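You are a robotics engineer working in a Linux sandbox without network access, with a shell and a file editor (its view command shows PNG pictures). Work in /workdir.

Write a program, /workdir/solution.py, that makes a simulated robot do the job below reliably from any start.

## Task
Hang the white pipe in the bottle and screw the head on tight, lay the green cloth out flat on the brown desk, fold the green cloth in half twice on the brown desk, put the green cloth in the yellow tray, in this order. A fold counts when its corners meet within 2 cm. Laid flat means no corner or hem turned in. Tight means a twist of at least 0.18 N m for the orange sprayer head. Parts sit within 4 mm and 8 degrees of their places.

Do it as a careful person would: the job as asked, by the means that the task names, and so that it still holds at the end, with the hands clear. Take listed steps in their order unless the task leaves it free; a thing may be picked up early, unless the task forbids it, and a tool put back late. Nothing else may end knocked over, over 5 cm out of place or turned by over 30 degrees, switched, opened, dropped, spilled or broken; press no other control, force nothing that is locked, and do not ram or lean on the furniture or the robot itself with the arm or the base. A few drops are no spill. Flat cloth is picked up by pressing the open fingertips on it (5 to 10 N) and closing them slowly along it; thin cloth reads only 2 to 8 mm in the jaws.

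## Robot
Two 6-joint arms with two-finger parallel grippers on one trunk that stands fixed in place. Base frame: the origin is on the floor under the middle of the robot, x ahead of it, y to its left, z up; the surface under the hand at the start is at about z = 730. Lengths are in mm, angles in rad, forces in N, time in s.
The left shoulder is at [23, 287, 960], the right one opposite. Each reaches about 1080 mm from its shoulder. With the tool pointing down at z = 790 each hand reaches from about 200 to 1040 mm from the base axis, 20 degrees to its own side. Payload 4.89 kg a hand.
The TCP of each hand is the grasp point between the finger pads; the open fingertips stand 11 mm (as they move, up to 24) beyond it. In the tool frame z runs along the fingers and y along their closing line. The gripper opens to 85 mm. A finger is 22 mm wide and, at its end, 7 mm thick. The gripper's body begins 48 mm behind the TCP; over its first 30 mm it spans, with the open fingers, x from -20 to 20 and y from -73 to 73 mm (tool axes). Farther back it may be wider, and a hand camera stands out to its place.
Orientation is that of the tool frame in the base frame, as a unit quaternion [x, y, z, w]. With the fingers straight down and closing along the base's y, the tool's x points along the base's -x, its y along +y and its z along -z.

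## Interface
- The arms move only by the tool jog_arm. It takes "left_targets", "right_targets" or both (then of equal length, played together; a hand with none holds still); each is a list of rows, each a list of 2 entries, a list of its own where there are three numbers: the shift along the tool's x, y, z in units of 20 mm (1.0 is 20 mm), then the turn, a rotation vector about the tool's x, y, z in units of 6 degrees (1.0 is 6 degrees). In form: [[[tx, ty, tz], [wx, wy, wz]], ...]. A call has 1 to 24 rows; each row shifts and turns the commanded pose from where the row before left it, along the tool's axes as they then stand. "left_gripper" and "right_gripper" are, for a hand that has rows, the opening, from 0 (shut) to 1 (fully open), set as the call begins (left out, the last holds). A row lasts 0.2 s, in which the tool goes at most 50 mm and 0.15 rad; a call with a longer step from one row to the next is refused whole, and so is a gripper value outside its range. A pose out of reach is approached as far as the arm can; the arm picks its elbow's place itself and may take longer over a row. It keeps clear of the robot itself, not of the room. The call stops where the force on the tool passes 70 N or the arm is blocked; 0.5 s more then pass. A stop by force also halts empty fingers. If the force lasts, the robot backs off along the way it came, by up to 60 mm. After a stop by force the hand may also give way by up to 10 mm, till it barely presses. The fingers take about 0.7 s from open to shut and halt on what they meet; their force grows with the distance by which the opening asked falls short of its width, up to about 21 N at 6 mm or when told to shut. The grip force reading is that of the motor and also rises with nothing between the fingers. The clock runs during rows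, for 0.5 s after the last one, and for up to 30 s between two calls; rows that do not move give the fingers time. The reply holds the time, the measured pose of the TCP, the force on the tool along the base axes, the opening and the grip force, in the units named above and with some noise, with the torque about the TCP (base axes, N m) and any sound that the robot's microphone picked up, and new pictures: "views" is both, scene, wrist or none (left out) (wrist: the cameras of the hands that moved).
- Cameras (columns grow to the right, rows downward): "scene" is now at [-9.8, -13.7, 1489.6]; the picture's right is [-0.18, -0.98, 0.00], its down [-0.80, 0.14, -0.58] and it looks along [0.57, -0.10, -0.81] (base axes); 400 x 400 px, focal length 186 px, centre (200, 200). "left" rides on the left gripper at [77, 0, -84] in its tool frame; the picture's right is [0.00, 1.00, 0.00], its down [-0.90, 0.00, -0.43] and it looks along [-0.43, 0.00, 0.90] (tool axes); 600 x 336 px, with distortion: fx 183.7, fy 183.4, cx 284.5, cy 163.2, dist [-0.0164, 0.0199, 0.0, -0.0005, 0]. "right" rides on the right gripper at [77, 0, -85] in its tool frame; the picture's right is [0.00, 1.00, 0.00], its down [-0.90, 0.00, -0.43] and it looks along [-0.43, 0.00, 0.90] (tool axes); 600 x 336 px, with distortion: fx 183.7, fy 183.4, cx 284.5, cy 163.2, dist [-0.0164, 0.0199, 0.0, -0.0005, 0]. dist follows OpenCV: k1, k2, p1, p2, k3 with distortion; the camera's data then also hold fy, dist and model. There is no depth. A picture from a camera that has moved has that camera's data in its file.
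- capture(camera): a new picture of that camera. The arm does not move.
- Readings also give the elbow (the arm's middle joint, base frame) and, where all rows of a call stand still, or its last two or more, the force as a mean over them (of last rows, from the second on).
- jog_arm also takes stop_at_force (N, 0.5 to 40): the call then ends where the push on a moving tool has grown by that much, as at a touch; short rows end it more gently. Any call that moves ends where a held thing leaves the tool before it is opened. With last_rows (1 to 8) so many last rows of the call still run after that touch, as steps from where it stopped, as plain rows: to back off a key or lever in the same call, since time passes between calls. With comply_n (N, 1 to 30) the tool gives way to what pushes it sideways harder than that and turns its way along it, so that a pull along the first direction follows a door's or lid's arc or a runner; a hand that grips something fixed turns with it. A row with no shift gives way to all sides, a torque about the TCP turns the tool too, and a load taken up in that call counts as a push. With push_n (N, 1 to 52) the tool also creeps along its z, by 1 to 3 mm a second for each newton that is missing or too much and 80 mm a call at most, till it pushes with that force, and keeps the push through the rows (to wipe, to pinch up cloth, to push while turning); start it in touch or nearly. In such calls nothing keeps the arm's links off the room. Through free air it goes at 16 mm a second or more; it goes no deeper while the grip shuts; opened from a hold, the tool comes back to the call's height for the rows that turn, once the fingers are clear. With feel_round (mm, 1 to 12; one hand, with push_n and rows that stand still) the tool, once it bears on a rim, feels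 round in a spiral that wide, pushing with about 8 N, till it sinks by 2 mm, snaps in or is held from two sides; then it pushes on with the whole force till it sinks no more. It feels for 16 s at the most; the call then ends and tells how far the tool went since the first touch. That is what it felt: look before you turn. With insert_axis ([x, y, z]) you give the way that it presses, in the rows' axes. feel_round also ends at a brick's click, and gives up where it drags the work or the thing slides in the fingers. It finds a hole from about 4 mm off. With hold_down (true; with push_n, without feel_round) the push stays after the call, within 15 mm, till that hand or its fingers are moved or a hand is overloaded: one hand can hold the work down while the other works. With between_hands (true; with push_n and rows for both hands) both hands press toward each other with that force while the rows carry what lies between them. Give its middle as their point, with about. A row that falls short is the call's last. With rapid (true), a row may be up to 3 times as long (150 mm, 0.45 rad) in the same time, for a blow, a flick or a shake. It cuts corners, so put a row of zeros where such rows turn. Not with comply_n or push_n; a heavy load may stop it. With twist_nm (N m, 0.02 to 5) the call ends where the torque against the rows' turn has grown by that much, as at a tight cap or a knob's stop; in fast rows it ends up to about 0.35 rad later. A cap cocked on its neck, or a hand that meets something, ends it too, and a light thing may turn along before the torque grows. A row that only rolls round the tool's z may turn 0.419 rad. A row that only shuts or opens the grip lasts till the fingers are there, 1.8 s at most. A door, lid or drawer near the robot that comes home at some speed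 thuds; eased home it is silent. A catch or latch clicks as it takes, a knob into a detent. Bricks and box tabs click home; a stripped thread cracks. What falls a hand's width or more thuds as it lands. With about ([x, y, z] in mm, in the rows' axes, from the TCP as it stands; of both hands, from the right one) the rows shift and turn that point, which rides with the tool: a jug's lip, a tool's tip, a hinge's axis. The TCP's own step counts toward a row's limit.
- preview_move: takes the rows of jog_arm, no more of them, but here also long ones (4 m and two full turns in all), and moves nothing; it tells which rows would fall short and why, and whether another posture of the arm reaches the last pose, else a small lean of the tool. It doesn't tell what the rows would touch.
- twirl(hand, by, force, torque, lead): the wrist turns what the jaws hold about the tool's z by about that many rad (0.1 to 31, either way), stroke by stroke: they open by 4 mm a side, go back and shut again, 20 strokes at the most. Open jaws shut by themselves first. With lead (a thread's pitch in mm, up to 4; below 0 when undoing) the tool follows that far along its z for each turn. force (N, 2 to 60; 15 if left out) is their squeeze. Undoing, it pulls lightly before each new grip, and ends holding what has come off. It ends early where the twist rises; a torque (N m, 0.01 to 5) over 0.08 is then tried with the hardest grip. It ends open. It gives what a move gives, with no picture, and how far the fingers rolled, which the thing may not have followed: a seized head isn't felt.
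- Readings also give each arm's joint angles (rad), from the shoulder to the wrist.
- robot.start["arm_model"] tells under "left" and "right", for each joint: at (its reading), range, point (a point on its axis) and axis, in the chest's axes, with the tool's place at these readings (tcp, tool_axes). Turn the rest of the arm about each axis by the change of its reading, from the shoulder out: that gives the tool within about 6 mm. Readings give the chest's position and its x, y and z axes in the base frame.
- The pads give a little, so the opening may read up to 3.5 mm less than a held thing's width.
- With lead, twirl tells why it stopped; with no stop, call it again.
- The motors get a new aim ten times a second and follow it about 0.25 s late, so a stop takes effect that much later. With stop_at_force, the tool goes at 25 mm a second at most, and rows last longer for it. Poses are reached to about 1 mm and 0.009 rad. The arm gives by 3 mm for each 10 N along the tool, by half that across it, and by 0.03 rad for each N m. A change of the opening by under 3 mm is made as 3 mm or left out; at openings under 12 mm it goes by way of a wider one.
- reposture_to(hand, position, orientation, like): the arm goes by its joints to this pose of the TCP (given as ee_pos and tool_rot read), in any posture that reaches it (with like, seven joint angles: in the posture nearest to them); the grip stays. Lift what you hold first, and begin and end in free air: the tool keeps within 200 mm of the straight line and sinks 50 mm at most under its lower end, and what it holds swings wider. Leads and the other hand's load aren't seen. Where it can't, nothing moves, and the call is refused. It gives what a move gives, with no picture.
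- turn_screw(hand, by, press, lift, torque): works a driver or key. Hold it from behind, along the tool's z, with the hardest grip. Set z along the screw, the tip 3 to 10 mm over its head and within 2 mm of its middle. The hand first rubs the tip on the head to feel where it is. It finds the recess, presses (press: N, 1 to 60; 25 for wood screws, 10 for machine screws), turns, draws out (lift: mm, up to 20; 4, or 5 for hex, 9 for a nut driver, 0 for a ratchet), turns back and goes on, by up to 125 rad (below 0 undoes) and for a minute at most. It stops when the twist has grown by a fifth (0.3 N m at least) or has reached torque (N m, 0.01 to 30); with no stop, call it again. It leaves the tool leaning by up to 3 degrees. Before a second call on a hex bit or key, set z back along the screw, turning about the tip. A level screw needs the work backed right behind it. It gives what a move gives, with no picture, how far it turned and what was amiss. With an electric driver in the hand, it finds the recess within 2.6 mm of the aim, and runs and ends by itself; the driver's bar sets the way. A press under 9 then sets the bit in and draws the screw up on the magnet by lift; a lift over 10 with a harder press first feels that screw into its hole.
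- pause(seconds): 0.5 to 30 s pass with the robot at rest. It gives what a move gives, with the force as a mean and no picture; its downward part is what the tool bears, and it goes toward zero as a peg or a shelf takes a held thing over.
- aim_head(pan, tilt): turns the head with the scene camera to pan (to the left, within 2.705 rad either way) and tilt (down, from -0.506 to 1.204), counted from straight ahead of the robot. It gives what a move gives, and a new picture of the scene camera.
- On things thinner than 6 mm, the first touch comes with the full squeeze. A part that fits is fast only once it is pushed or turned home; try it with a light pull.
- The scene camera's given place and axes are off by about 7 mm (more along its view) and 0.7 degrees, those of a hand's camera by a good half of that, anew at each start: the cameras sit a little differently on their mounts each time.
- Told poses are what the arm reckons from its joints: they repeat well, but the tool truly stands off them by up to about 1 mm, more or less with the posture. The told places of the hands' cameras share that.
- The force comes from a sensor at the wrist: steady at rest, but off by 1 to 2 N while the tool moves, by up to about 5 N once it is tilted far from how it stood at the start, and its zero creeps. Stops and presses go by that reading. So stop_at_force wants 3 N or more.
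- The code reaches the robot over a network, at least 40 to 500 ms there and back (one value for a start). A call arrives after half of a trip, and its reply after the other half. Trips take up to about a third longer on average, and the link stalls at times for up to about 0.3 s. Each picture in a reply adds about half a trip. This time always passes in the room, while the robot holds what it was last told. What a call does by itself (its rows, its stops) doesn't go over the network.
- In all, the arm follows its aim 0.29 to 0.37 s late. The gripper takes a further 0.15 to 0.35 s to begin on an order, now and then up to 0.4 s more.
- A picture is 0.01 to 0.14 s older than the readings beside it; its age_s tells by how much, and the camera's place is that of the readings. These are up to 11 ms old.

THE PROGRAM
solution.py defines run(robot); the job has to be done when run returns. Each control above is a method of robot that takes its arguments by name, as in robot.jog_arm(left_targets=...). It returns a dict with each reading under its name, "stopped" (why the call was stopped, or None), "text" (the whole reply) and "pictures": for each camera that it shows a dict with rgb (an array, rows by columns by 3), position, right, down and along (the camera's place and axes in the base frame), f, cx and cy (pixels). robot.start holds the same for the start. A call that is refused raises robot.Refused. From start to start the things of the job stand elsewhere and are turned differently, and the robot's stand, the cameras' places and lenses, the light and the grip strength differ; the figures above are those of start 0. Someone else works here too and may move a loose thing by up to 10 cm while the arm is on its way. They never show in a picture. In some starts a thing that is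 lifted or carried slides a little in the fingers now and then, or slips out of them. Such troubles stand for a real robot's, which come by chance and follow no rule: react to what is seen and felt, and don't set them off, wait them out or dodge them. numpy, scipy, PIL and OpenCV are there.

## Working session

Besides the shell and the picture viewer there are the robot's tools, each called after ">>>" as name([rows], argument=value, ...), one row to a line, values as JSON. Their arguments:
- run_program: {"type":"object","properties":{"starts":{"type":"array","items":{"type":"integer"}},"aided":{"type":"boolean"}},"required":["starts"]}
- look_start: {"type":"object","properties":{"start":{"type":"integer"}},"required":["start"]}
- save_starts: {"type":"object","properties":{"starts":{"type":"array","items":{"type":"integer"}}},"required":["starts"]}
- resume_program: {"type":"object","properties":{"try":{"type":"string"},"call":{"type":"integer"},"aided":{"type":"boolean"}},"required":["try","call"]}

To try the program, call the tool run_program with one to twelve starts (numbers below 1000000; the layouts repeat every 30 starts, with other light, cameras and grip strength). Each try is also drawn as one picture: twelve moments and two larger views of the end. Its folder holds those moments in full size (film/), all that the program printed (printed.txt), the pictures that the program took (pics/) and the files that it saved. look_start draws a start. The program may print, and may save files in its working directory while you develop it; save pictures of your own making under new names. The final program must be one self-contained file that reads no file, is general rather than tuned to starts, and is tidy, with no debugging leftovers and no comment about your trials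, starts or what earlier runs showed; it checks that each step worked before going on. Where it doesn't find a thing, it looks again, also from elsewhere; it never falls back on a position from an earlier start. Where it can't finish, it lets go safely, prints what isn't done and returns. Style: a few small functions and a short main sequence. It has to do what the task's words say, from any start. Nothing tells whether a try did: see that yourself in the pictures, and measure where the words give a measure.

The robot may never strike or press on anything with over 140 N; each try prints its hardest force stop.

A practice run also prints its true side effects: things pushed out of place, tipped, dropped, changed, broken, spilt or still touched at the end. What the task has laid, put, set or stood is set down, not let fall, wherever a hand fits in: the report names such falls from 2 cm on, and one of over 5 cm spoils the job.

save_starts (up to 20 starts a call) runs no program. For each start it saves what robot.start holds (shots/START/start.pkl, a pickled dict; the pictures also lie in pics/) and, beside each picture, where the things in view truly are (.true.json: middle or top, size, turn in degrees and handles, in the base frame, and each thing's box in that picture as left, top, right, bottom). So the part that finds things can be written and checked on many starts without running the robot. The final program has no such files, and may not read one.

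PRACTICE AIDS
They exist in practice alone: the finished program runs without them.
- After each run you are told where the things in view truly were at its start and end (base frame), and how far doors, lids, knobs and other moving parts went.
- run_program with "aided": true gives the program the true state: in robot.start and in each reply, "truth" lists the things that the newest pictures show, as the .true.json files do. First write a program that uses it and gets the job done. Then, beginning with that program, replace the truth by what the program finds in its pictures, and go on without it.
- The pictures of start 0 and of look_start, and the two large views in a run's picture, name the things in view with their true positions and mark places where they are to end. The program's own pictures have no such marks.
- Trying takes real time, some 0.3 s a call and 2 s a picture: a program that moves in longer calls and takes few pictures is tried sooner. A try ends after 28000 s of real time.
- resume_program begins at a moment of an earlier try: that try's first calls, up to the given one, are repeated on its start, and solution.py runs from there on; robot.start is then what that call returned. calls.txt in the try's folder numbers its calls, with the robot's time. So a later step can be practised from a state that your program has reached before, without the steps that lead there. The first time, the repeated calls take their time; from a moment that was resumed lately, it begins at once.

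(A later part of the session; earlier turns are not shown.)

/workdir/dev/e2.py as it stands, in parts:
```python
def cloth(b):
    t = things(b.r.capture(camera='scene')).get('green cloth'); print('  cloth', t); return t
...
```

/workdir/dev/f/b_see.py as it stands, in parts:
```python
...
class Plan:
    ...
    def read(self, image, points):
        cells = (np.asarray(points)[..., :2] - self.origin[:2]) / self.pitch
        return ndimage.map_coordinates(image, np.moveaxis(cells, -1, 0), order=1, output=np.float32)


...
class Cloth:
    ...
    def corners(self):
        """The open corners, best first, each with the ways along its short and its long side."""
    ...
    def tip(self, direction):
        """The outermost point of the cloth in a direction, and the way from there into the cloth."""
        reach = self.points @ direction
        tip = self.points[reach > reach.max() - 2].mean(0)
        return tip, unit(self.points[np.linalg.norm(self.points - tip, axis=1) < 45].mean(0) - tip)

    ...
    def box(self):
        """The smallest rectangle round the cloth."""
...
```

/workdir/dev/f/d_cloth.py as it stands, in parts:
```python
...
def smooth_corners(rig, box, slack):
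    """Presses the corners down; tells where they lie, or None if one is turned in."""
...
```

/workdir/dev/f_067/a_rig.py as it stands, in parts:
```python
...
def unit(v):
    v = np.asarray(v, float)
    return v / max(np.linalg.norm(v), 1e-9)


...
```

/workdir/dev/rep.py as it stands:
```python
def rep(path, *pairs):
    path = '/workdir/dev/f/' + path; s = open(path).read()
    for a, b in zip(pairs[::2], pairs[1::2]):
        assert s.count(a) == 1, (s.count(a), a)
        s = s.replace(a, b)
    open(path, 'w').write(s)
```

View /workdir/tmp/m.png

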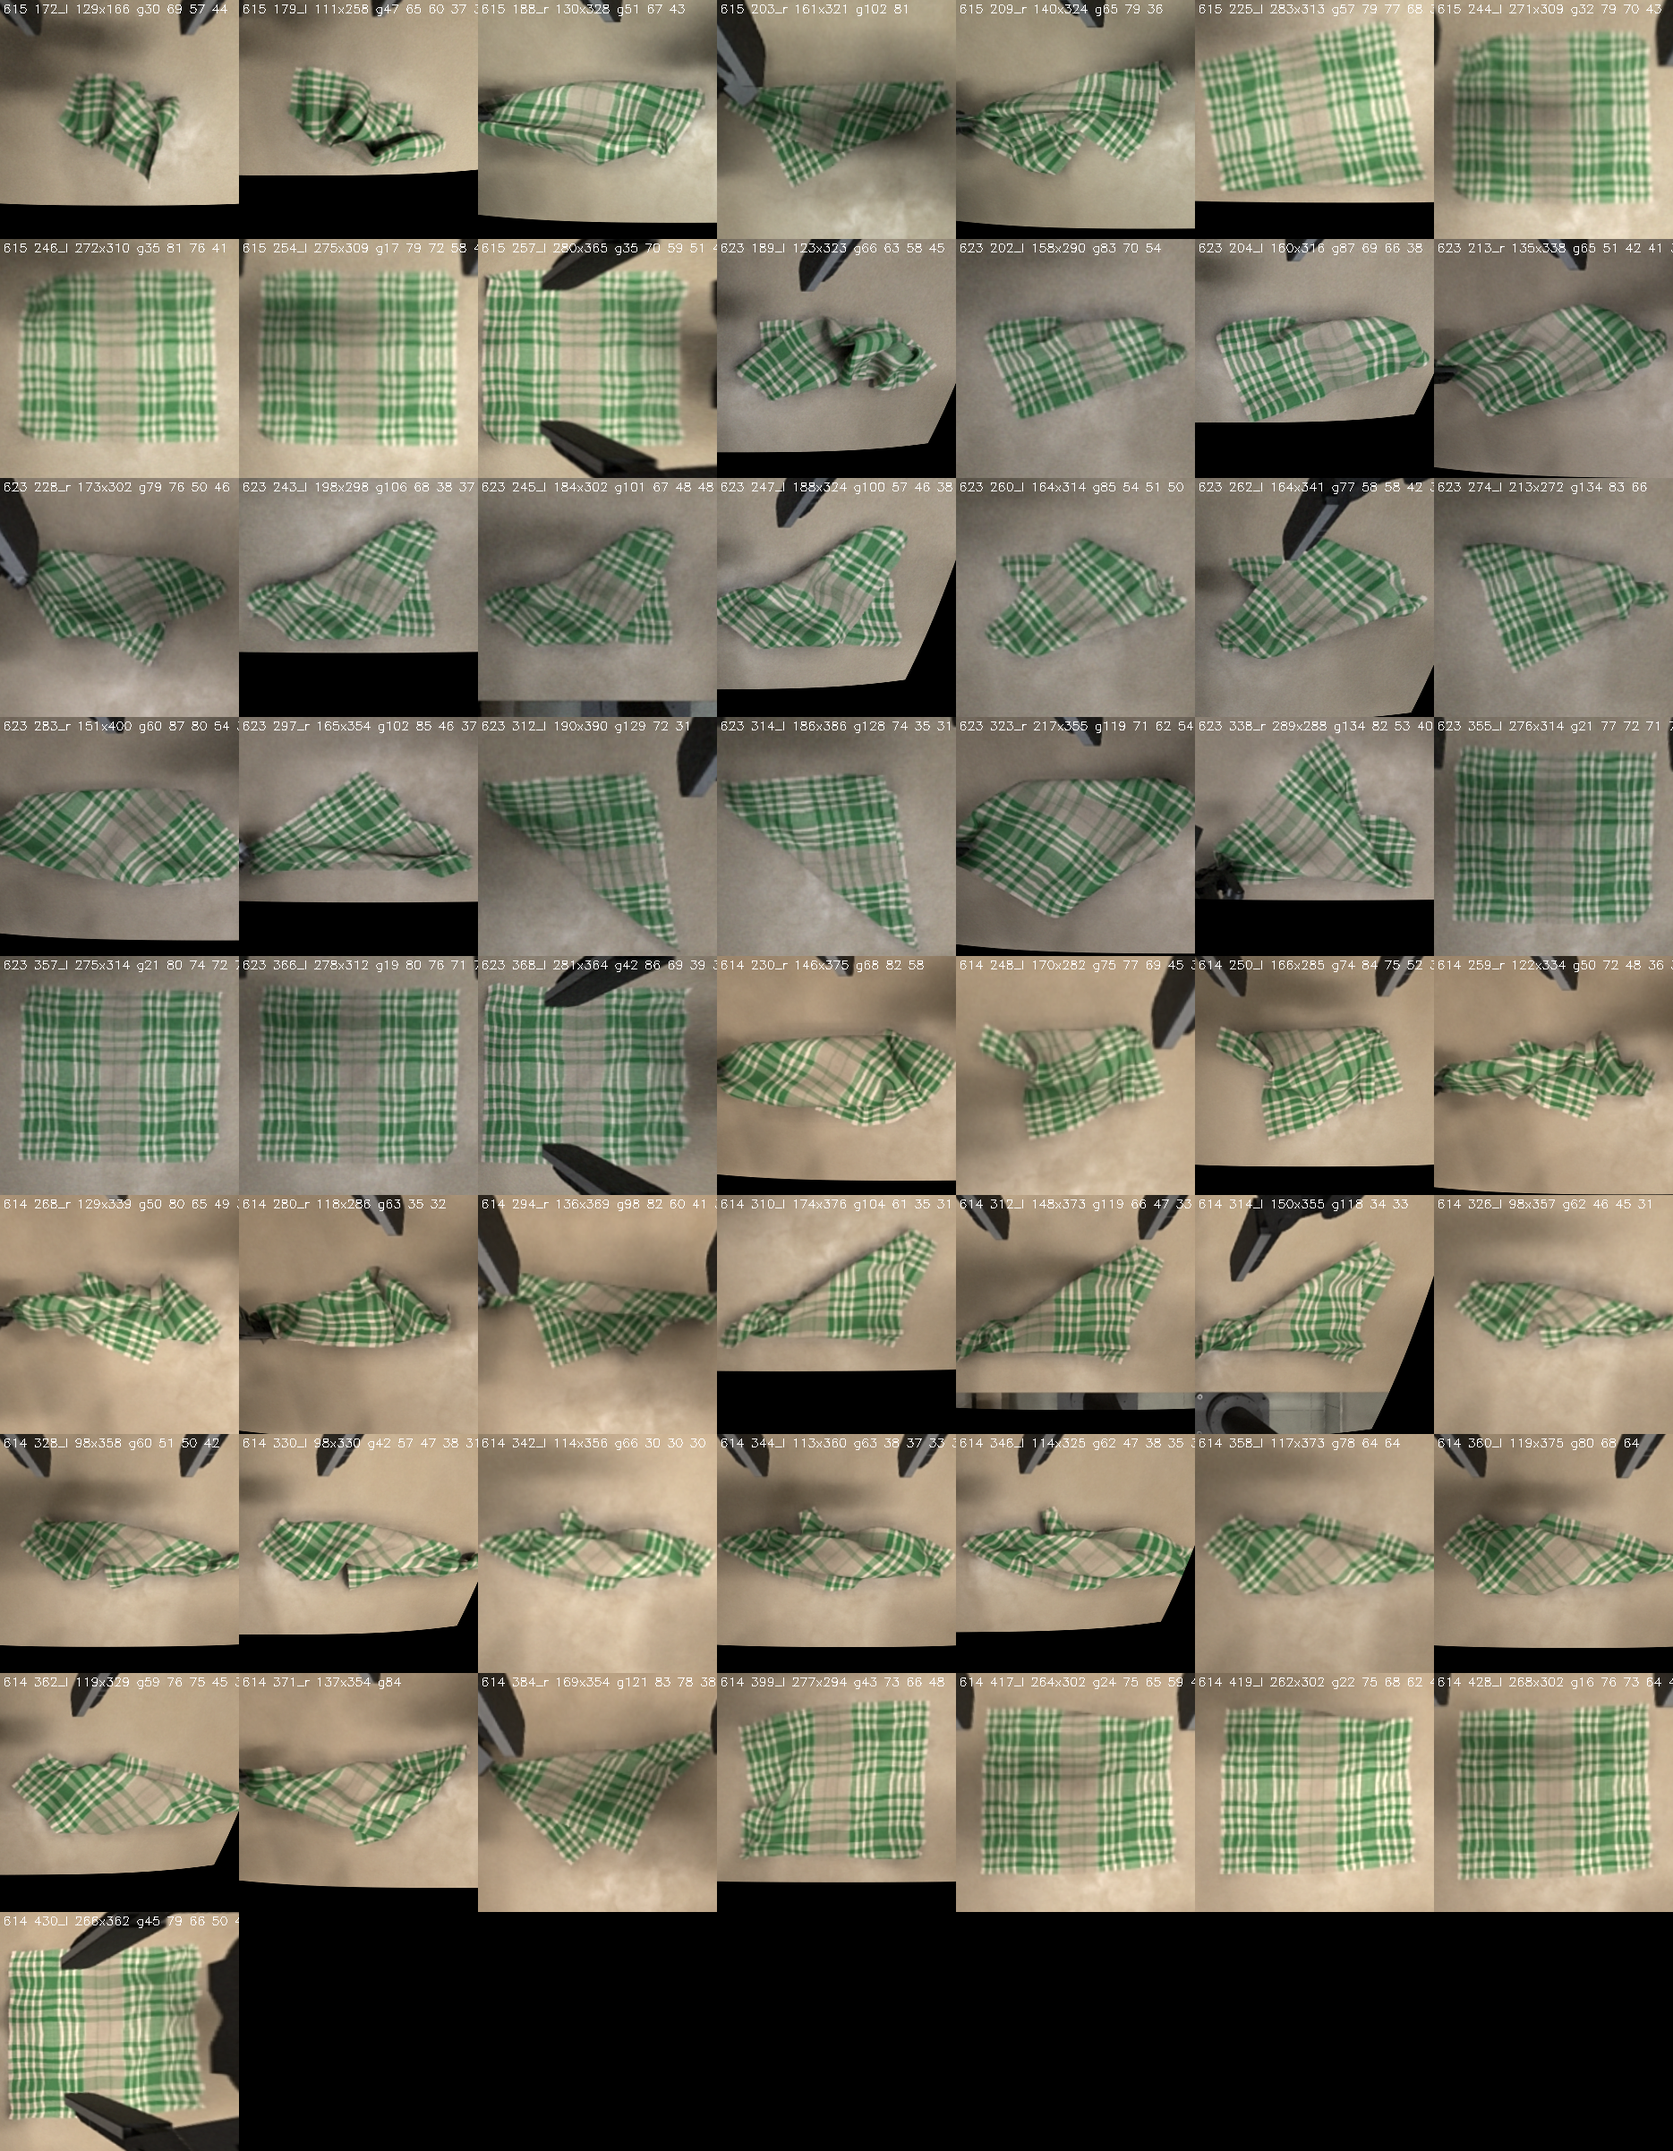

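```bash
cd /workdir/dev; wc -l f/*.py; cat f/d_cloth.py
```

```text
  221 f/a_rig.py
  324 f/b_see.py
  306 f/c_bottle.py
  510 f/d_cloth.py
   75 f/e_main.py
   16 f/x_cloth.py
   43 f/x_iron.py
   11 f/x_reach.py
   14 f/x_res.py
   11 f/x_tab.py
   54 f/x_tmp.py
   99 f/z_dbg.py
 1684 total
# ---- Handling the cloth

BENCH = at([530, 170], DESK)


def survey(rig, around, height, hand="left"):
    """Looks at the cloth from above, keeping the wrist clear of the shelf over the desk's far side."""
    eye = at(np.clip(around[:2], [300, -60], [640 if height > 300 else 760, 650]), DESK + height)
    return Cloth(rig.look_from(hand, eye), around)


def find_cloth(rig):
    """The cloth, looked for from one place over the desk after another."""
    rig.park("right")
    for offset in (0, 0), (150, 200), (200, -150), (-150, 200), (-150, -150):
        try:
            cloth = survey(rig, BENCH + at(offset, 0), 440)
        except Trouble:
            continue
        if dist(cloth.middle, BENCH + at(offset, 0)) > 90 or cloth.area < 30000:
            return survey(rig, cloth.middle, 280 if cloth.area < 30000 else 440)
        return cloth
    raise Trouble("the cloth is nowhere to be seen")


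def desk_edge(rig):
    """The y of the desk's left edge, as seen from straight above it."""
    y = BENCH[1] + 330
    for x in 2 * [520, 440, 600]:
        seen = find_edge(rig.look_from("left", np.array([x, y, DESK + 300])), [x, y])
        if seen is not None and abs(seen - y) < 20:
            return seen
        y = y if seen is None else seen
    raise Trouble("the desk's left edge is nowhere to be seen")


def touch_down(rig, spots, opening, origin=None):
    """Sets the fingertips down at {hand: (point, rotation)}, at a slant if they are to come from an origin."""
    lines = {h: (at(p, TOUCH), UP if origin is None else at(unit((origin - p)[:2]), 1), R)
             for h, (p, R) in spots.items()}
    rig.travel({h: [(at(rig.place(h), max(rig.place(h)[2], 860)), None), (at(p + 22 * up, 860), R), (p + 22 * up, R)]
                for h, (p, up, R) in lines.items()}, grip=opening)
    for hand, (p, up, R) in lines.items():
        rig.go(hand, p - 12 * up, R, step=4, stop_at_force=4)


def drag(rig, spots, by):
    """Slides the cloth along the desk under the shut fingers."""
    touch_down(rig, spots, 0)
    rig.shift(spots, by, step=12, push_n=4)
    rig.shift(spots, 90 * UP)


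def press(rig, corners, middle):
    """Strokes the corners at {hand: (tip, rotation)} down and away from the cloth's middle, ever nearer their tips."""
    for inset in (24, 9):
        spots = {h: (tip + inset * unit(at(middle - tip, 0)), R) for h, (tip, R) in corners.items()}
        touch_down(rig, spots, 0, middle)
        rig.shift(spots, -3 * UP)
        rig.shift(spots, 60 * UP)
        pressed(rig, corners, middle, inset)  #dbg


def holding(rig, hands):
    return all(0.4 < rig.width(h) < 20 for h in hands)


def pinch(rig, spots):
    """Pinches up the cloth at {hand: (point, rotation)}; tells whether each hand holds it."""
    touch_down(rig, spots, 50)
    rig.jog({h: [STILL] * 5 for h in spots}, 0, push_n=7)
    rig.shift(spots, 7 * UP, step=4, grip=0)
    log('! p' + ','.join('%.1f' % rig.width(h) for h in spots))  #dbg
    return holding(rig, spots)


def pinch_corner(rig, hand, corner, k, prefer=np.pi):
    """Pinches a corner with the jaws closing across its side k."""
    along, inward = corner.sides[k], corner.sides[1 - k]
    return pinch(rig, {hand: (corner.place + 16 * along + 20 * inward, across(inward, prefer))})


def hold_up(rig, turns, middle, span):
    """Lifts the cloth with both hands to `middle` and pulls it taut along y, by `span` at most; tells the span."""
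    left, right = map(rig.place, HANDS)
    half, centre, swing = min(dist(left, right), span) * 0.47, (left + right) / 2, bearing(left - right)
    routes = {}
    for hand in HANDS:
        raised = centre + (middle - centre) * [0, 0.4, 0.7] - max(centre[0] - 740, 0) * X
        routes[hand] = [(raised + SIDE[hand] * half * way(swing), None)]
        poses = glide(hand, (at(raised, middle[2]), rig.pose(hand)[1]), (middle, turns[hand]), 3)
        for s, (p, R) in zip((1 / 3, 2 / 3, 1), poses):
            routes[hand].append((p + SIDE[hand] * half * way(swing + s * wrap(np.pi / 2 - swing)), R))
    rig.travel(routes, step=25)
    if not rig.travel({h: [(middle + SIDE[h] * span / 2 * Y, None)] for h in HANDS}, step=3, stop_at_force=3):
        span = dist(*map(rig.place, HANDS)) - 6
        rig.travel({h: [(middle + SIDE[h] * span / 2 * Y, None)] for h in HANDS})
    return span


def fling(rig, turns, span, length, ahead, end):
    """Holds the cloth up and swings it down along x, so that it lands stretched out behind the hands at `end`."""
    swing = np.array([(-145, 0, 0), (140, 0, -50), (105, 0, -105), (80, 0, -110), (40, 0, -30)])
    swing = swing * [ahead * min(1, length / 220 + 0.1), 0, (length - 5) / 295]
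    run = swing[:, 0].sum() * X + 30 * ahead * X
    span = hold_up(rig, turns, at(end - run, TOUCH + length + 30), span)
    ends = {h: at(rig.place(h) + run, TOUCH + 4) for h in HANDS}
    rig.jog({h: [[(step @ rig.pose(h)[1] / 20).tolist(), [0, 0, 0]] for step in swing] for h in HANDS}, rapid=True)
    rig.travel({h: [(p - 8 * ahead * X + 5 * UP, None), (p, None)] for h, p in ends.items()}, step=15)
    log('! S%d' % span)  #dbg
    return span


def clamp(rig, hem, inward, edge, heading):
    """Scoops up a hem that droops over the desk's edge and shuts the left jaws on it; tells their width."""
    p = at(hem + inward * (edge + 14.5 + 10 * abs(inward[0]) - hem[1]) / inward[1], DESK + 7)
    R = tool_down(heading, -1.25 * inward)
    rig.go("left", p - 50 * inward + 100 * UP, R, grip=56)
    rig.settle("left", p - 50 * inward, R)
    if not rig.go("left", p, R, step=6, stop_at_force=5):
        p = rig.place("left") - 4 * inward
        log('! bumped')  #dbg
    log('! s', droop(edge))  #dbg
    rig.go("left", p + 30 * UP, R, step=6, stop_at_force=8)
    log('! >', droop(edge))  #dbg
    return rig.grip("left", 0, 3)


def unclamp(rig):
    rig.travel({"left": [(rig.place("left") + 9 * UP, None)] * 2}, grip=24)
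    rig.withdraw("left", 50, step=15)


# ---- Laying it flat

def facing(corner, k=0):
    """1 or -1, by the way round from a corner's side k to its other side."""
    return np.sign(np.cross(corner.sides[k], corner.sides[1 - k])[2])


def trail(rig, R, path):
    """Lets the cloth hang from the left hand and draws it out along the desk, by a path of (y, height)."""
    rig.park("right")
    route = [(at(BENCH + [-20, y, 0], TOUCH + z), R) for y, z in path]
    rig.travel({"left": [(at(rig.place("left"), 900), None)] + route}, step=28)


def shake_out(rig, tip, inward):
    """Lifts the cloth from behind a curled tip, which a pinch would crease, and drags its lowest corner open."""
    R = across(normal(inward))
    if pinch(rig, {"left": (tip + 45 * inward, R)}):
        trail(rig, turned(R, inward, Y), [(250, 430), (240, 300), (160, 180), (50, 80), (-150, 40)])
    rig.let_go(["left"])


def open_corner(rig, cloth, heaped):
    """An open corner to begin with: one that shows, the tip of a heap drawn out, or one that is shaken out."""
    for _ in range(8):
        for corner in cloth.corners():
            if corner.fit > 0.72 and dist(corner.place, cloth.tip(-sum(corner.sides))[0]) < 20:
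                log('! open%d' % (corner.fit * 100), *corner_errors(corner.place))  #dbg
                return corner
        tip, inward = cloth.tip(unit([0.7 if heaped else 0, 1, 0]))
        if heaped:
            log('! drag')  #dbg
            drag(rig, {"left": (tip + 6 * inward, across(inward))}, -75 * inward)
        cloth = survey(rig, tip - 37 * heaped * inward, 260)
        tip, inward = cloth.tip(-inward)
        for corner in cloth.corners():
            if corner.fit > (0.55 if heaped else 0.66) and dist(corner.place, tip) < 30:
                log('! clean%d' % (corner.fit * 100), *corner_errors(corner.place))  #dbg
                return corner
        log('! shake')  #dbg
        shake_out(rig, tip, inward)
        cloth, heaped = find_cloth(rig), False
    raise Trouble("no corner of the cloth would come out")


def next_corner(corners, held, face):
    """An open corner that shares a side with the held one, and that side; None if there is none."""
    for corner in corners:
        for k in (0, 1):
            straight = corner.sides[k] @ unit(held - corner.place) > (0.7 if facing(corner) == -face else 0.9)
            if corner.fit > 0.55 and straight and dist(held, corner.place) < SIDES[k] + 5:
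                return corner, k


def far_hem(cloth, corners):
    """A place on a straight hem near a corner, else on the cloth's right tip: (place, along, inward, face)."""
    best, spot = 15, None
    for corner in corners:
        for k in (0, 1):
            along, inward = corner.sides[k], corner.sides[1 - k]
            u, v = ((cloth.points - corner.place) @ side for side in (along, inward))
            stray = [v[abs(u - s) < 4].min(initial=99) for s in (52, 70, 88)]
            if np.abs(stray).max() < best:
                best = np.abs(stray).max()
                log('! hk%d/%d' % (k, best))  #dbg
                place = corner.place + 70 * along + (stray[1] + 15) * inward
                spot = place, along, inward + along / 2, facing(corner, k)
    tip, inward = cloth.tip(-Y)
    return spot or (tip + 45 * inward, normal(inward), inward, 1)


def unfurl(rig, first):
    """Opens the cloth from one corner; tells which way it was flung by two, or 0 if it did not come to that."""
    pinch_corner(rig, "left", first, 1)
    inward, face, R, trailed = unit(sum(first.sides)), facing(first), rig.pose("left")[1], False
    for step in range(7):
        if not holding(rig, ["left"]):
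            break
        if not trailed:
            trail(rig, turned(R, inward, (0, 2, -2, 0)[step // 2] * X - Y),
                  [(-120, 430), (-100, 380), (60, 275), (190, 140), (265, 40)])
        trailed = not trailed
        cloth = survey(rig, BENCH - [20, 40, 0], 330 if trailed else 400, "right")
        held = at(rig.place("left"), DESK)
        corners = [c for c in cloth.corners() if c.fit > 0.5 and dist(c.place, held) > 210]
        if next_corner(corners, held, face):
            corner, k = next_corner(corners, held, face)
            log('! B%d' % k)  #dbg
            if pinch_corner(rig, "right", corner, k):
                ahead, trailed = facing(corner, k), True
                turns = {"left": turned(R, inward, -Y - ahead * X),
                         "right": turned(rig.pose("right")[1], corner.sides[k], Y)}
                span = fling(rig, turns, SIDES[k] + 10, SIDES[1 - k] - 15, ahead, BENCH + (20 + 190 * ahead) * X)
                if span < SIDES[k] - 25 and holding(rig, ["right"]):
                    return ahead
            rig.let_go(["right"])
        elif trailed:
            spot, along, into, ahead = far_hem(cloth, [c for c in corners if dist(c.place, held) > 280])
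            log('! hem')  #dbg
            if dist(spot, held) > 210 and pinch(rig, {"right": (spot, across(along))}):
                turns = {"left": turned(R, inward, -Y), "right": turned(rig.pose("right")[1], into, Y)}
                fling(rig, turns, 380, 245, ahead, BENCH + (5 + 155 * ahead) * X)
            rig.let_go(["right"])
    return 0


def open_side(cloth):
    """The best side with both corners open: (corner for the left hand, for the right, side), or None."""
    best, side = 0, None
    for pair in combinations([c for c in cloth.corners() if c.fit > 0.5], 2):
        a, b = sorted(pair, key=lambda corner: -corner.place[1])
        chord = unit(b.place - a.place)
        for k in (0, 1):
            straight = min(a.sides[k] @ chord, -b.sides[k] @ chord)
            score = a.fit + b.fit + straight + 0.3 * abs(chord[1])
            if (score > best and straight > 0.8 and -60 < dist(a.place, b.place) - SIDES[k] < 20
                    and a.sides[1 - k] @ b.sides[1 - k] > 0):
                best, side = score, (a, b, k)
    return side


def spread(rig, a, b, k, turn_over):
    """Takes two corners and flings the cloth out; tells which way, or 0 if a hand missed."""
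    corners = dict(zip(HANDS, (a, b)))
    if not all(pinch_corner(rig, h, corners[h], k, np.pi - SIDE[h] * 0.5) for h in HANDS):
        return 0
    ahead = facing(b, k) * (-1 if turn_over else 1)
    turns = {h: turned(rig.pose(h)[1], corners[h].sides[k], -SIDE[h] * Y) for h in HANDS}
    fling(rig, turns, SIDES[k] - 34, SIDES[1 - k] - 15, ahead, BENCH + (20 + 190 * ahead) * X)
    return ahead


def tug(rig, box, back):
    """Draws the hem that landed first back a little, which pulls out a pleat."""
    hem = box.middle + (box.depth / 2 - 20) * back
    drag(rig, {h: (hem + SIDE[h] * (box.width / 2 - 35) * box.left, tool_down(np.pi)) for h in HANDS}, 50 * back)


def lies_flat(cloth, slack):
    short, long = sorted(cloth.box()[3:])
    log('! [%dx%d g%d a%d]' % (*cloth.box()[3:], cloth.gap(), cloth.area / SIDES[0] / SIDES[1] * 100), opened())  #dbg
    return (short > SIDES[0] - 9 - slack and long > SIDES[1] - 9 - slack and cloth.gap() < 17 + slack
            and cloth.area > 0.89 * SIDES[0] * SIDES[1] - 300 * slack)


def end_turns(along):
    """The rotations with which the hands take the two ends of a line that runs towards the left hand."""
    return {h: across(normal(along), np.pi - SIDE[h] * 0.5) for h in HANDS}


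def inspect_corners(rig, middle, along):
    """Each hand looks closely at one end of the spread cloth; tells where the corners lie and how blunt they are."""
    outward = np.array([[SIDE[h] * along, s * normal(along)] for h in HANDS for s in (1, -1)])
    ideal = middle + np.array(SIDES[::-1]) / 2 @ outward
    ends = dict(zip(HANDS, ideal.reshape(2, 2, 3).mean(1)))
    rig.travel({h: [(at(ends[h], 880), R)] for h, R in end_turns(along).items()}, grip=85)
    places, blunt = [], []
    for hand, pair in zip(HANDS, ideal.reshape(2, 2, 3)):
        view = rig.look(hand)
        seen = [c for c in Cloth(view, ends[hand]).corners() if c.fit > 0.45]
        for point in pair:
            corner = next((c for c in seen if dist(c.place, point) < 35), None)
            if corner is None:
                log('! nocorner')  #dbg
                return None, np.inf
            places.append(corner.place)
            blunt.append(missing_tip(view, corner))
    log('! blunt', *np.array(blunt).astype(int), 'true', *true_sides(np.array(places)))  #dbg
    return np.array(places), max(blunt)


def smooth_corners(rig, box, slack):
    """Presses the corners down; tells where they lie, or None if one is turned in."""
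    along = box.left if box.width > box.depth else box.ahead
    places, _ = inspect_corners(rig, box.middle, along)
    if places is None:
        return None
    for k in (0, 1):
        press(rig, {h: (places[2 * n + k], end_turns(along)[h]) for n, h in enumerate(HANDS)}, box.middle)
    places, blunt = inspect_corners(rig, box.middle, along)
    return places if blunt < 16.7 + slack else None


def lay_flat(rig, edge):
    """Lays the cloth out flat; tells where its corners lie, those for the left hand first."""
    cloth, spreads = find_cloth(rig), 0
    for attempt in range(10):
        if rig.now['t'] > 900: raise Trouble('time')  #dbg
        if cloth.tip(Y)[0][1] > edge - 85 and cloth.middle[1] > BENCH[1] + 80 or not 330 < cloth.middle[0] < 690:
            log('! recentre')  #dbg
            by = at(BENCH - cloth.middle, 0)
            drag(rig, {"left": ((cloth.tip(unit(by))[0] + cloth.middle) / 2, tool_down(np.pi))}, by)
            cloth = find_cloth(rig)
        if attempt and cloth.area < 20000:
            log('! bundled')  #dbg
            shake_out(rig, *cloth.tip(-Y))
            cloth = find_cloth(rig)
        side = open_side(cloth) if cloth.area > 36000 and spreads < 3 else None
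        if side:
            ahead, spreads = spread(rig, *side, turn_over=spreads == 1), spreads + 1
        else:
            ahead, spreads = unfurl(rig, open_corner(rig, cloth, heaped=attempt == 0 and cloth.area < 26000)), 0
        rig.let_go(HANDS)
        cloth = find_cloth(rig)
        if ahead and lies_flat(cloth, 22):
            tug(rig, cloth.box(), -ahead * cloth.box().ahead)
            cloth = find_cloth(rig)
        if lies_flat(cloth, 2 * attempt):
            corners = smooth_corners(rig, cloth.box(), max(attempt - 6, 0))
            if corners is not None:
                return corners
            cloth = find_cloth(rig)
    raise Trouble("the cloth would not lie flat")


# ---- Folding it

STRIP, STACK = SIDES[0] / 2, SIDES[1] / 2 - 5


def fold_lengthwise(rig, corners, edge):
    """Lifts the cloth by its middle line and lays it down doubled, its left end over the desk's edge."""
    left, right = corners.reshape(2, 2, 3).mean(1)
    along, turns = unit(left - right), end_turns(left - right)
    if not pinch(rig, {"left": (left - 16 * along, turns["left"]), "right": (right + 16 * along, turns["right"])}):
        raise Trouble("the cloth slipped from a hand")
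    turns = {h: turned(R, along, Y) for h, R in turns.items()}
    y = edge + 23 - SIDES[1] / 2
    x = next(x for x in range(620, 0, -10) if reachable("right", at([x, y - 143], TOUCH), turns["right"]))
    fling(rig, turns, SIDES[1] - 32, STRIP - 15, 1, at([x, min(y - 45, 340)], DESK))
    log('! F0', pairs())  #dbg
    rig.shift(HANDS, (edge + 5 - rig.place("left")[1]) * Y, step=10)
    rig.let_go(HANDS, 35)
    rig.park("right")
    strip = survey(rig, at([x - STRIP / 2, y + 30], DESK), 300)
    box = strip.box()
    log('! F1', pairs(), '[%dx%d g%d] over%d' % (box.depth, box.width, strip.gap(), strip.tip(Y)[0][1] - edge), droop(edge))  #dbg
    if not (abs(box.depth - STRIP) < 12 and abs(box.width - SIDES[1]) < 22 and strip.gap() < 24):
        raise Trouble("the first fold came out uneven")
    return strip


def fold_across(rig, strip, edge):
    """Takes the strip's left end and lays it on the right one; tells where the four corners then lie."""
    _, ahead, left, _, _ = strip.box()
    first, last = (strip.corner_towards(s * left - ahead) for s in (1, -1))
    log('! err', *corner_errors(first, last))  #dbg
    width = clamp(rig, first + STRIP / 2 * ahead, -left, edge, bearing(-ahead))
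    log('! w%.1f' % width)  #dbg
    if not 1.6 < width < 4:
        raise Trouble("the strip's end did not come between the jaws")
    start, R = rig.fingertips("left"), rig.pose("left")[1]
    end = at(start + (26 + (last - start) @ left) * left, DESK + 14)
    log('! bite%d' % (SIDES[1] - 13 - (start - last) @ left))  #dbg
    rise = 0.375 * dist(start, end) * UP
    arc = [tip_pose(start + (end - start) * (1 - np.cos(np.pi * s)) / 2 + rise * np.sin(np.pi * s),
                    turn(1.9 * s * ahead) @ R) for s in np.arange(1, 13) / 12]
    rig.travel({"left": arc}, step=18)
    offs('arc', -left, ahead)  #dbg
    unclamp(rig)
    offs('F2', -left, ahead)  #dbg
    middle = last + 50 * (ahead + left)
    press(rig, {"left": (last, across(ahead + left))}, middle)
    stack = survey(rig, middle, 230)
    box = stack.box()
    offs('P', -left, ahead); log('! [%dx%d g%d]' % (box.depth, box.width, stack.gap()), *['%d:%d/%d' % (c.fit * 100, (c.place - last) @ left, (c.place - last) @ ahead) for c in stack.corners()[:2]], 'K%d/%d' % ((stack.corner_towards(-left - ahead) - last) @ left, (stack.corner_towards(-left - ahead) - last) @ ahead))  #dbg
    if box.depth > STRIP + 18 or box.width > STACK:
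        raise Trouble("the second fold came out uneven")
    return stack


# ---- Putting it in the tray

def shove(rig, middle, ahead, pivot, angle, run):
    """Pushes the stack from behind its first fold: clockwise round the pivot by `angle`, then straight on."""
    R = across(normal(ahead), np.pi + angle / 2)
    start = middle - (STRIP / 2 + 23) * ahead
    touch_down(rig, {"left": (start, R)}, 80)
    start = at(start, rig.place("left")[2])
    turns = [turn(-UP * a) for a in np.linspace(0, angle, int(angle / 0.07) + 2)]
    poses = [(start, R)] + [(pivot + Q @ (start + 12 * ahead - pivot), Q @ R) for Q in turns]
    (p, R), ahead = poses[-1], turns[-1] @ ahead
    poses += [(p + s * ahead, R) for s in np.linspace(0, run, int(run / 12) + 2)[1:]]
    rig.jog({"left": to_rows(poses)}, push_n=2)
    rig.shift(["left"], 4 * UP - 8 * ahead)
    rig.shift(["left"], 60 * UP)


def corners_over_edge(rig, stack, onward, edge):
    """Turns the stack until its four corners stand out over the desk's edge; tells where, and which way it faces."""
    for attempt in range(5):
        box = stack.box()
        ahead = max((box.ahead, box.left, -box.ahead, -box.left), key=lambda side: side @ onward)
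        corner = stack.corner_towards(ahead + normal(ahead))
        offs('moved', normal(ahead), -ahead); log('! over%d h%.2f' % (corner[1] - edge, bearing(ahead)), *corner_errors(corner))  #dbg
        if corner[1] > edge + 20:
            return corner, ahead
        middle = corner - STACK / 2 * normal(ahead) + (((stack.points - corner) @ ahead).min() + STRIP / 2) * ahead
        angle, pivot = wrap(bearing(ahead) - 1.05), middle - 90 * normal(ahead)
        angle *= angle > 0.2
        corner, onward = pivot + turn(-UP * angle) @ (corner - pivot), turn(-UP * angle) @ ahead
        run = max((edge + 29 - corner[1]) / onward[1], 0) + 6 * attempt
        log('! run%d' % run)  #dbg
        shove(rig, middle, ahead, pivot, angle, run)
        stack = survey(rig, corner + run * onward - 30 * Y, 230)
    raise Trouble("the folded cloth would not slide")


def landing(tray):
    """The left hand's way down into the tray, its camera turned away from the bottle."""
    u, v = (side * np.sign(side @ (tray.neck - tray.place)) for side in (way(tray.heading), normal(way(tray.heading))))
    middle = tray.place - 32 * u - 3 * v
    for slant in sorted(np.arange(-0.5, 0.5, 0.02), key=abs):
        back, heading = turn(UP * slant) @ unit(v - u), bearing(-u - v) + slant
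        poses = [tip_pose(at(middle + s * back, FLOOR + z), tool_down(heading, -lean * back))
                 for s, z, lean in ((50, 420, 0), (128, 300, 0), (128, 192, 0), (-64, 30, 0.55))]
        rolls = [posture("left", *pose).roll for pose in poses]
        if max(np.abs(rolls)) < 3 and np.ptp(rolls) < 2:
            log('! slant%.2f' % slant)  #dbg
            return poses
    raise Trouble("the tray is out of reach")


def take_out(rig, tray):
    """Carries the cloth back to the desk if it lies in the tray."""
    cloth = survey(rig, (3 * tray.place + BENCH) / 4, 400)
    if dist(cloth.middle, tray.place) > 120:
        return
    spot = min(cloth.points, key=lambda p: dist(p, tray.place + (tray.place - tray.neck) / 5))
    R = tool_down(bearing(tray.place - tray.neck))
    rig.go("left", at(spot, ABOVE), R)
    pinch(rig, {"left": (spot, R)})
    route = [at(spot, 1180), at(BENCH, 1100), at(BENCH + 120 * Y, TOUCH + 30)]
    rig.travel({"left": [(p, R) for p in route]}, step=25)
    rig.let_go(["left"])
    rig.park("left")


def put_in_tray(rig, stack, tray, edge):
    corner, ahead = corners_over_edge(rig, stack, -X, edge)
    tray.look()
    tray.slide([495, -25])
    rig.go("right", [380, -400, 1200], tool_down(np.pi))
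    carry(rig, *corners_over_edge(rig, survey(rig, corner - 30 * Y, 230), ahead, edge), tray, edge)


def carry(rig, corner, ahead, tray, edge):
    """Clamps the four corners together, lets the stack hang from them and lays it down in the tray."""
    inward = -unit(ahead + normal(ahead))
    heading = bearing(-normal(inward))
    width = clamp(rig, corner, inward, edge, heading)
    log('! w%.1f' % width); offs('clamp', -inward, normal(inward))  #dbg
    if not 2 < width < 8:
        raise Trouble("the folded cloth did not come between the jaws")
    bite = (rig.fingertips("left") - corner) @ inward
    rise = [(at(rig.place("left") + s * inward, TOUCH + z), tool_down(heading, -lean * inward))
            for s, z, lean in ((20, 65, 0.6), (115, 170, 0), (155, 230, 0), (155, 420, 0))]
    over, *down = landing(tray)
    rig.travel({"left": rise + [over]}, step=22)
    rig.look('left'); offs('air', rig.pose('left')[1][:, 2] * -1, rig.pose('left')[1][:, 0])  #dbg
    if not holding(rig, ["left"]):
        raise Trouble("the folded cloth slipped out")
    rig.travel({"left": down}, step=12)
    offs('down', unit(at(down[-1][0] - down[-2][0], 0)), -normal(unit(at(down[-1][0] - down[-2][0], 0))))  #dbg
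    spot, back = rig.fingertips("left"), unit(at(down[-2][0] - down[-1][0], 0))
    unclamp(rig)
    G['frame'] = -back, normal(back); offs('T0', *G['frame']); log('! bite%d/%d' % (bite, safe(lambda: (spot - TK().mean(0)) @ back)() or 0))  #dbg
    rig.travel({"left": [(at(p, ABOVE + 20), over[1]) for p in (rig.place("left"), spot)]})
    press(rig, {"left": (spot - (bite + 6) * back, over[1])}, spot + 60 * back)
    rig.go("left", at(spot, ABOVE + 20))
    cloth = survey(rig, tray.place, 350)
    offs('T', *G['frame']); log('! [%dx%d g%d]' % (*cloth.box()[3:], cloth.gap()))  #dbg
    if max(cloth.box()[3:]) > STRIP + 16 or cloth.gap() > 35 or dist(cloth.middle, tray.place) > 70:
        raise Trouble("the cloth did not land neatly in the tray")
    rig.park("left")
```

```bash
cd /workdir/dev; cat f/e_main.py; cat rep.py; cat mkf.sh; cat mx.py; cat t_fin.py
```

```text
# ---- The job

def clear_hands(rig, _tray=None):
    """Sets down what a hand still holds, and parks both."""
    for hand in HANDS:
        if holding(rig, [hand]):
            rig.go(hand, at(rig.place(hand), TOUCH + 10), step=10, stop_at_force=4)
        if rig.place(hand)[2] < ABOVE:
            rig.grip(hand, 50)
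            rig.withdraw(hand, 50)
            rig.go(hand, at(rig.place(hand), ABOVE))
    for hand in HANDS:
        rig.park(hand)


def fetch_tray(rig, tray):
    """Slides the tray to where both hands reach the bottle and the cloth has room."""
    rig.park("left")
    tray.find()
    tray.slide([np.clip(510 + (tray.place - tray.neck)[0], 485, 560), -275])


def put_away_cloth(rig, tray):
    """Lays the cloth flat, folds it and puts it in the tray, beginning anew if a step goes wrong."""
    log('! t%d\n! /' % rig.now['t'])  #dbg
    edge = desk_edge(rig)
    log('! edge', edge - true_edge())  #dbg
    for attempts_left in (2, 1, 0):
        try:
            corners = lay_flat(rig, edge)
            log('! t%d\n! |' % rig.now['t'])  #dbg
            stack = fold_across(rig, fold_lengthwise(rig, corners, edge), edge)
            return put_in_tray(rig, stack, tray, edge)
        except Trouble as trouble:
            log('! AGAIN', trouble)  #dbg
            if rig.now['t'] > 750: raise  #dbg
            if not attempts_left:
                raise
            clear_hands(rig)
            if tray.place[1] > -150:
                take_out(rig, tray)
            tray.slide([tray.place[0], -275])


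def return_tray(_rig, tray):
    if tray.home is not None:
        tray.look()
        tray.slide()


def perform(rig, tray, steps):
    """Does the named steps in their order; at the first that fails, prints what is not done."""
    for n, step in enumerate(steps.values()):
        try:
            step(rig, tray)
        except (Trouble, rig.robot.Refused) as trouble:
            log('! TROUBLE', trouble)  #dbg
            print(f"Not done ({trouble}): {'; '.join(list(steps)[n:])}")
            return


def run(robot):
    robot = Spy(robot)  #dbg
    rig = Rig(robot)
    robot.rig = rig  #dbg
    tray = Tray(rig)
    perform(rig, tray, {"bring the tray into reach": fetch_tray,
                        "hang the pipe in the bottle": hang_pipe,
                        "screw the head on": screw_head,
                        "lay out, fold and put away the cloth": put_away_cloth})
    perform(rig, tray, {"let go": clear_hands, "slide the tray back to its place": return_tray})
    perform(rig, tray, {"clear the hands": clear_hands})
    offs('END', X, Y); log('! t%d' % rig.now['t'])  #dbg


def rep(path, *pairs):
    path = '/workdir/dev/f/' + path; s = open(path).read()
    for a, b in zip(pairs[::2], pairs[1::2]):
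        assert s.count(a) == 1, (s.count(a), a)
        s = s.replace(a, b)
    open(path, 'w').write(s)
#!/bin/bash
# mkf.sh [final | extra dev file]: builds ../solution.py
cd /workdir/dev/f
if [ "$1" = final ]; then cat a_rig.py b_see.py c_bottle.py d_cloth.py e_main.py | grep -v '#dbg' > /workdir/solution.py
else cat a_rig.py b_see.py c_bottle.py d_cloth.py e_main.py z_dbg.py $1 > /workdir/solution.py; fi
python3 -m py_compile /workdir/solution.py && wc -l /workdir/solution.py
import numpy as np, itertools,sys,re,json
for l in sys.stdin:
    k,v=l.split(':'); v=np.array(json.loads(v))
    P=list(itertools.combinations(v,2))
    print(k,'3D %.1f'%max(np.linalg.norm(a-b) for a,b in P),'plan %.1f'%max(np.linalg.norm((a-b)[:2]) for a,b in P),' 01 %.0f 23 %.0f 02 %.0f 13 %.0f 03 %.0f 12 %.0f'%tuple(np.linalg.norm(v[a]-v[b]) for a,b in ((0,1),(2,3),(0,2),(1,3),(0,3),(1,2))))
"""t_fin.py run/start last_n half scale cols: top views of the last cloth pictures of an unaided run"""
import sys,glob,json,numpy as np,cv2
sys.path.insert(0,'/workdir/dev'); import final_068 as S
from PIL import Image
half,scale,cols=int(sys.argv[1]),float(sys.argv[2]),int(sys.argv[3]); tiles=[]
for spec in sys.argv[4:]:
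    run,start,sel=spec.split('/')
    fs=sorted(glob.glob(f'/workdir/runs/{run}_start{start}/pics/*.png'))
    if ':' in sel: a,b=sel.split(':'); fs=fs[int(a):int(b) if b else None]
    else: fs=[f for f in fs if f.split('/')[-1].split('_')[0] in sel.split(',')]
    for f in fs:
        j=json.load(open(f[:-4]+'.json')); j=j.get('camera',j) if isinstance(j.get('camera'),dict) else j
        j['rgb']=np.array(Image.open(f).convert('RGB')); v=S.View(j)
        c=v.eye+v.axes[2]*(730-v.eye[2])/v.axes[2][2]
        try:
            cl=S.Cloth(v,c); m=cl.middle; b=cl.box(); t='%dx%d g%d '%(b.depth,b.width,cl.gap())+' '.join('%d'%(k.fit*100) for k in cl.corners())
        except Exception as e: m=c; t=''
        p=S.Plan(v,m,half,732,1/scale); im=np.ascontiguousarray(np.clip(p.rgb[::-1,::-1]*1.3,0,255).astype(np.uint8))
        cv2.putText(im,start+' '+f.split('/')[-1][:5]+' '+t,(3,14),0,0.45,(255,255,255),1); tiles.append(im)
while len(tiles)%cols: tiles.append(0*tiles[0])
Image.fromarray(np.vstack([np.hstack(tiles[i:i+cols]) for i in range(0,len(tiles),cols)])).save('/workdir/tmp/m.png')
```

```bash
cd /workdir/dev; grep -n "SIDES" f/a_rig.py f/b_see.py | head -5; python3 - <<'E'
exec(open('/workdir/dev/rep.py').read())
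rep('d_cloth.py',
 "return places if blunt < 16.7 + slack else None", "return places if blunt < 14.3 + slack else None",
 "smooth_corners(rig, cloth.box(), max(attempt - 6, 0))", "smooth_corners(rig, cloth.box(), 3 * max(attempt - 6, 0))",
 "middle = tray.place - 32 * u - 3 * v", "middle = tray.place - 35 * u + 3 * v",
 """    for _ in range(8):
        for corner in cloth.corners():
            if corner.fit > 0.72 and dist""", """    for attempt in range(8):
        slack = min(0.04 * attempt, 0.2)
        for corner in cloth.corners():
            if corner.fit > 0.72 - slack and dist""",
 "tip, inward = cloth.tip(unit([0.7 if heaped else 0, 1, 0]))", "tip, inward = cloth.tip(-X if attempt % 3 == 2 else unit([0.7 if heaped else 0, 1, 0]))",
 "if corner.fit > (0.55 if heaped else 0.66) and", "if corner.fit > (0.55 if heaped else 0.66 - slack) and",
)
E
grep -n "def box" -A22 f/b_see.py; grep -n "def missing_tip" -A22 f/b_see.py; ls /workdir/runs | tail -30; nproc
```

```text
f/b_see.py:223:SIDES = (276.0, 314.0)
310:    def box(self):
311-        """The smallest rectangle round the cloth."""
312-        centre, (depth, width), degrees = cv2.minAreaRect(self.hull)
313-        ahead = way(np.radians(degrees))
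314-        if abs(ahead[0]) < abs(ahead[1]):
315-            ahead, depth, width = normal(ahead), width, depth
316-        ahead = ahead * np.sign(ahead[0])
317-        return Box(at(centre, DESK), ahead, normal(ahead), depth, width)
318-
319-    def gap(self):
320-        """How far the cloth stays from a corner of its box, at worst."""
321-        corners = cv2.boxPoints(cv2.minAreaRect(self.hull))
322-        return max(np.linalg.norm(self.points[:, :2] - p, axis=1).min() for p in corners)
323-
324-
236:def missing_tip(view, corner):
237-    """How far from a corner's point, along both sides together, the green begins; far if the tip is tucked under."""
238-    grid = np.mgrid[-14:45:0.5, -14:45:0.5].transpose(1, 2, 0)
239-    green = tint(smooth(view.sample(corner.place + 2 * UP + grid @ corner.sides, view.rgb), 2), 1, 0)
240-    green -= np.median(green[(grid.min(2) < -6) & (grid.max(2) < 15)])
241-    shown = (green > green[grid.min(2) > 14].mean() / 4) & (grid.min(2) > -4)
242-    return np.sort(np.where(shown, grid.sum(2), 99), None)[30]
243-
244-
245-class Cloth:
246-    """The cloth as one view shows it: the desk points that it covers, and those of its corners that lie open."""
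247-
248-    def __init__(self, view, around):
249-        self.plan = plan = Plan(view, around, 330, DESK + 2, 2.0)
250-        rgb = smooth(plan.rgb, 0.5) + 4
251-        green, blue = np.log(rgb[..., 1] / rgb[..., 0]), np.log(rgb[..., 2] / rgb[..., 0])
252-        plain = plan.seen & (green < np.median(green[plan.seen]))
253-        green, blue = green - np.median(green[plain]), blue - np.median(blue[plain])
254-        green = (green - 0.6 * np.maximum(smooth(blue, 1), 0)) * plan.seen
255-        strong = smooth(green, 1.5) > 0.15
256-        if strong.sum() < 150:
257-            raise Trouble("lost sight of the cloth")
258-        self.green = green / np.percentile(green[strong], 80)
067_start432
067_start433
067_start434
067_start436
067_start438
067_start448
068_start600
068_start601
068_start602
068_start603
068_start604
068_start605
068_start606
068_start607
068_start608
068_start609
068_start610
068_start611
069_start612
069_start613
069_start614
069_start615
069_start616
069_start617
069_start618
069_start619
069_start620
069_start621
069_start622
069_start623
2
```

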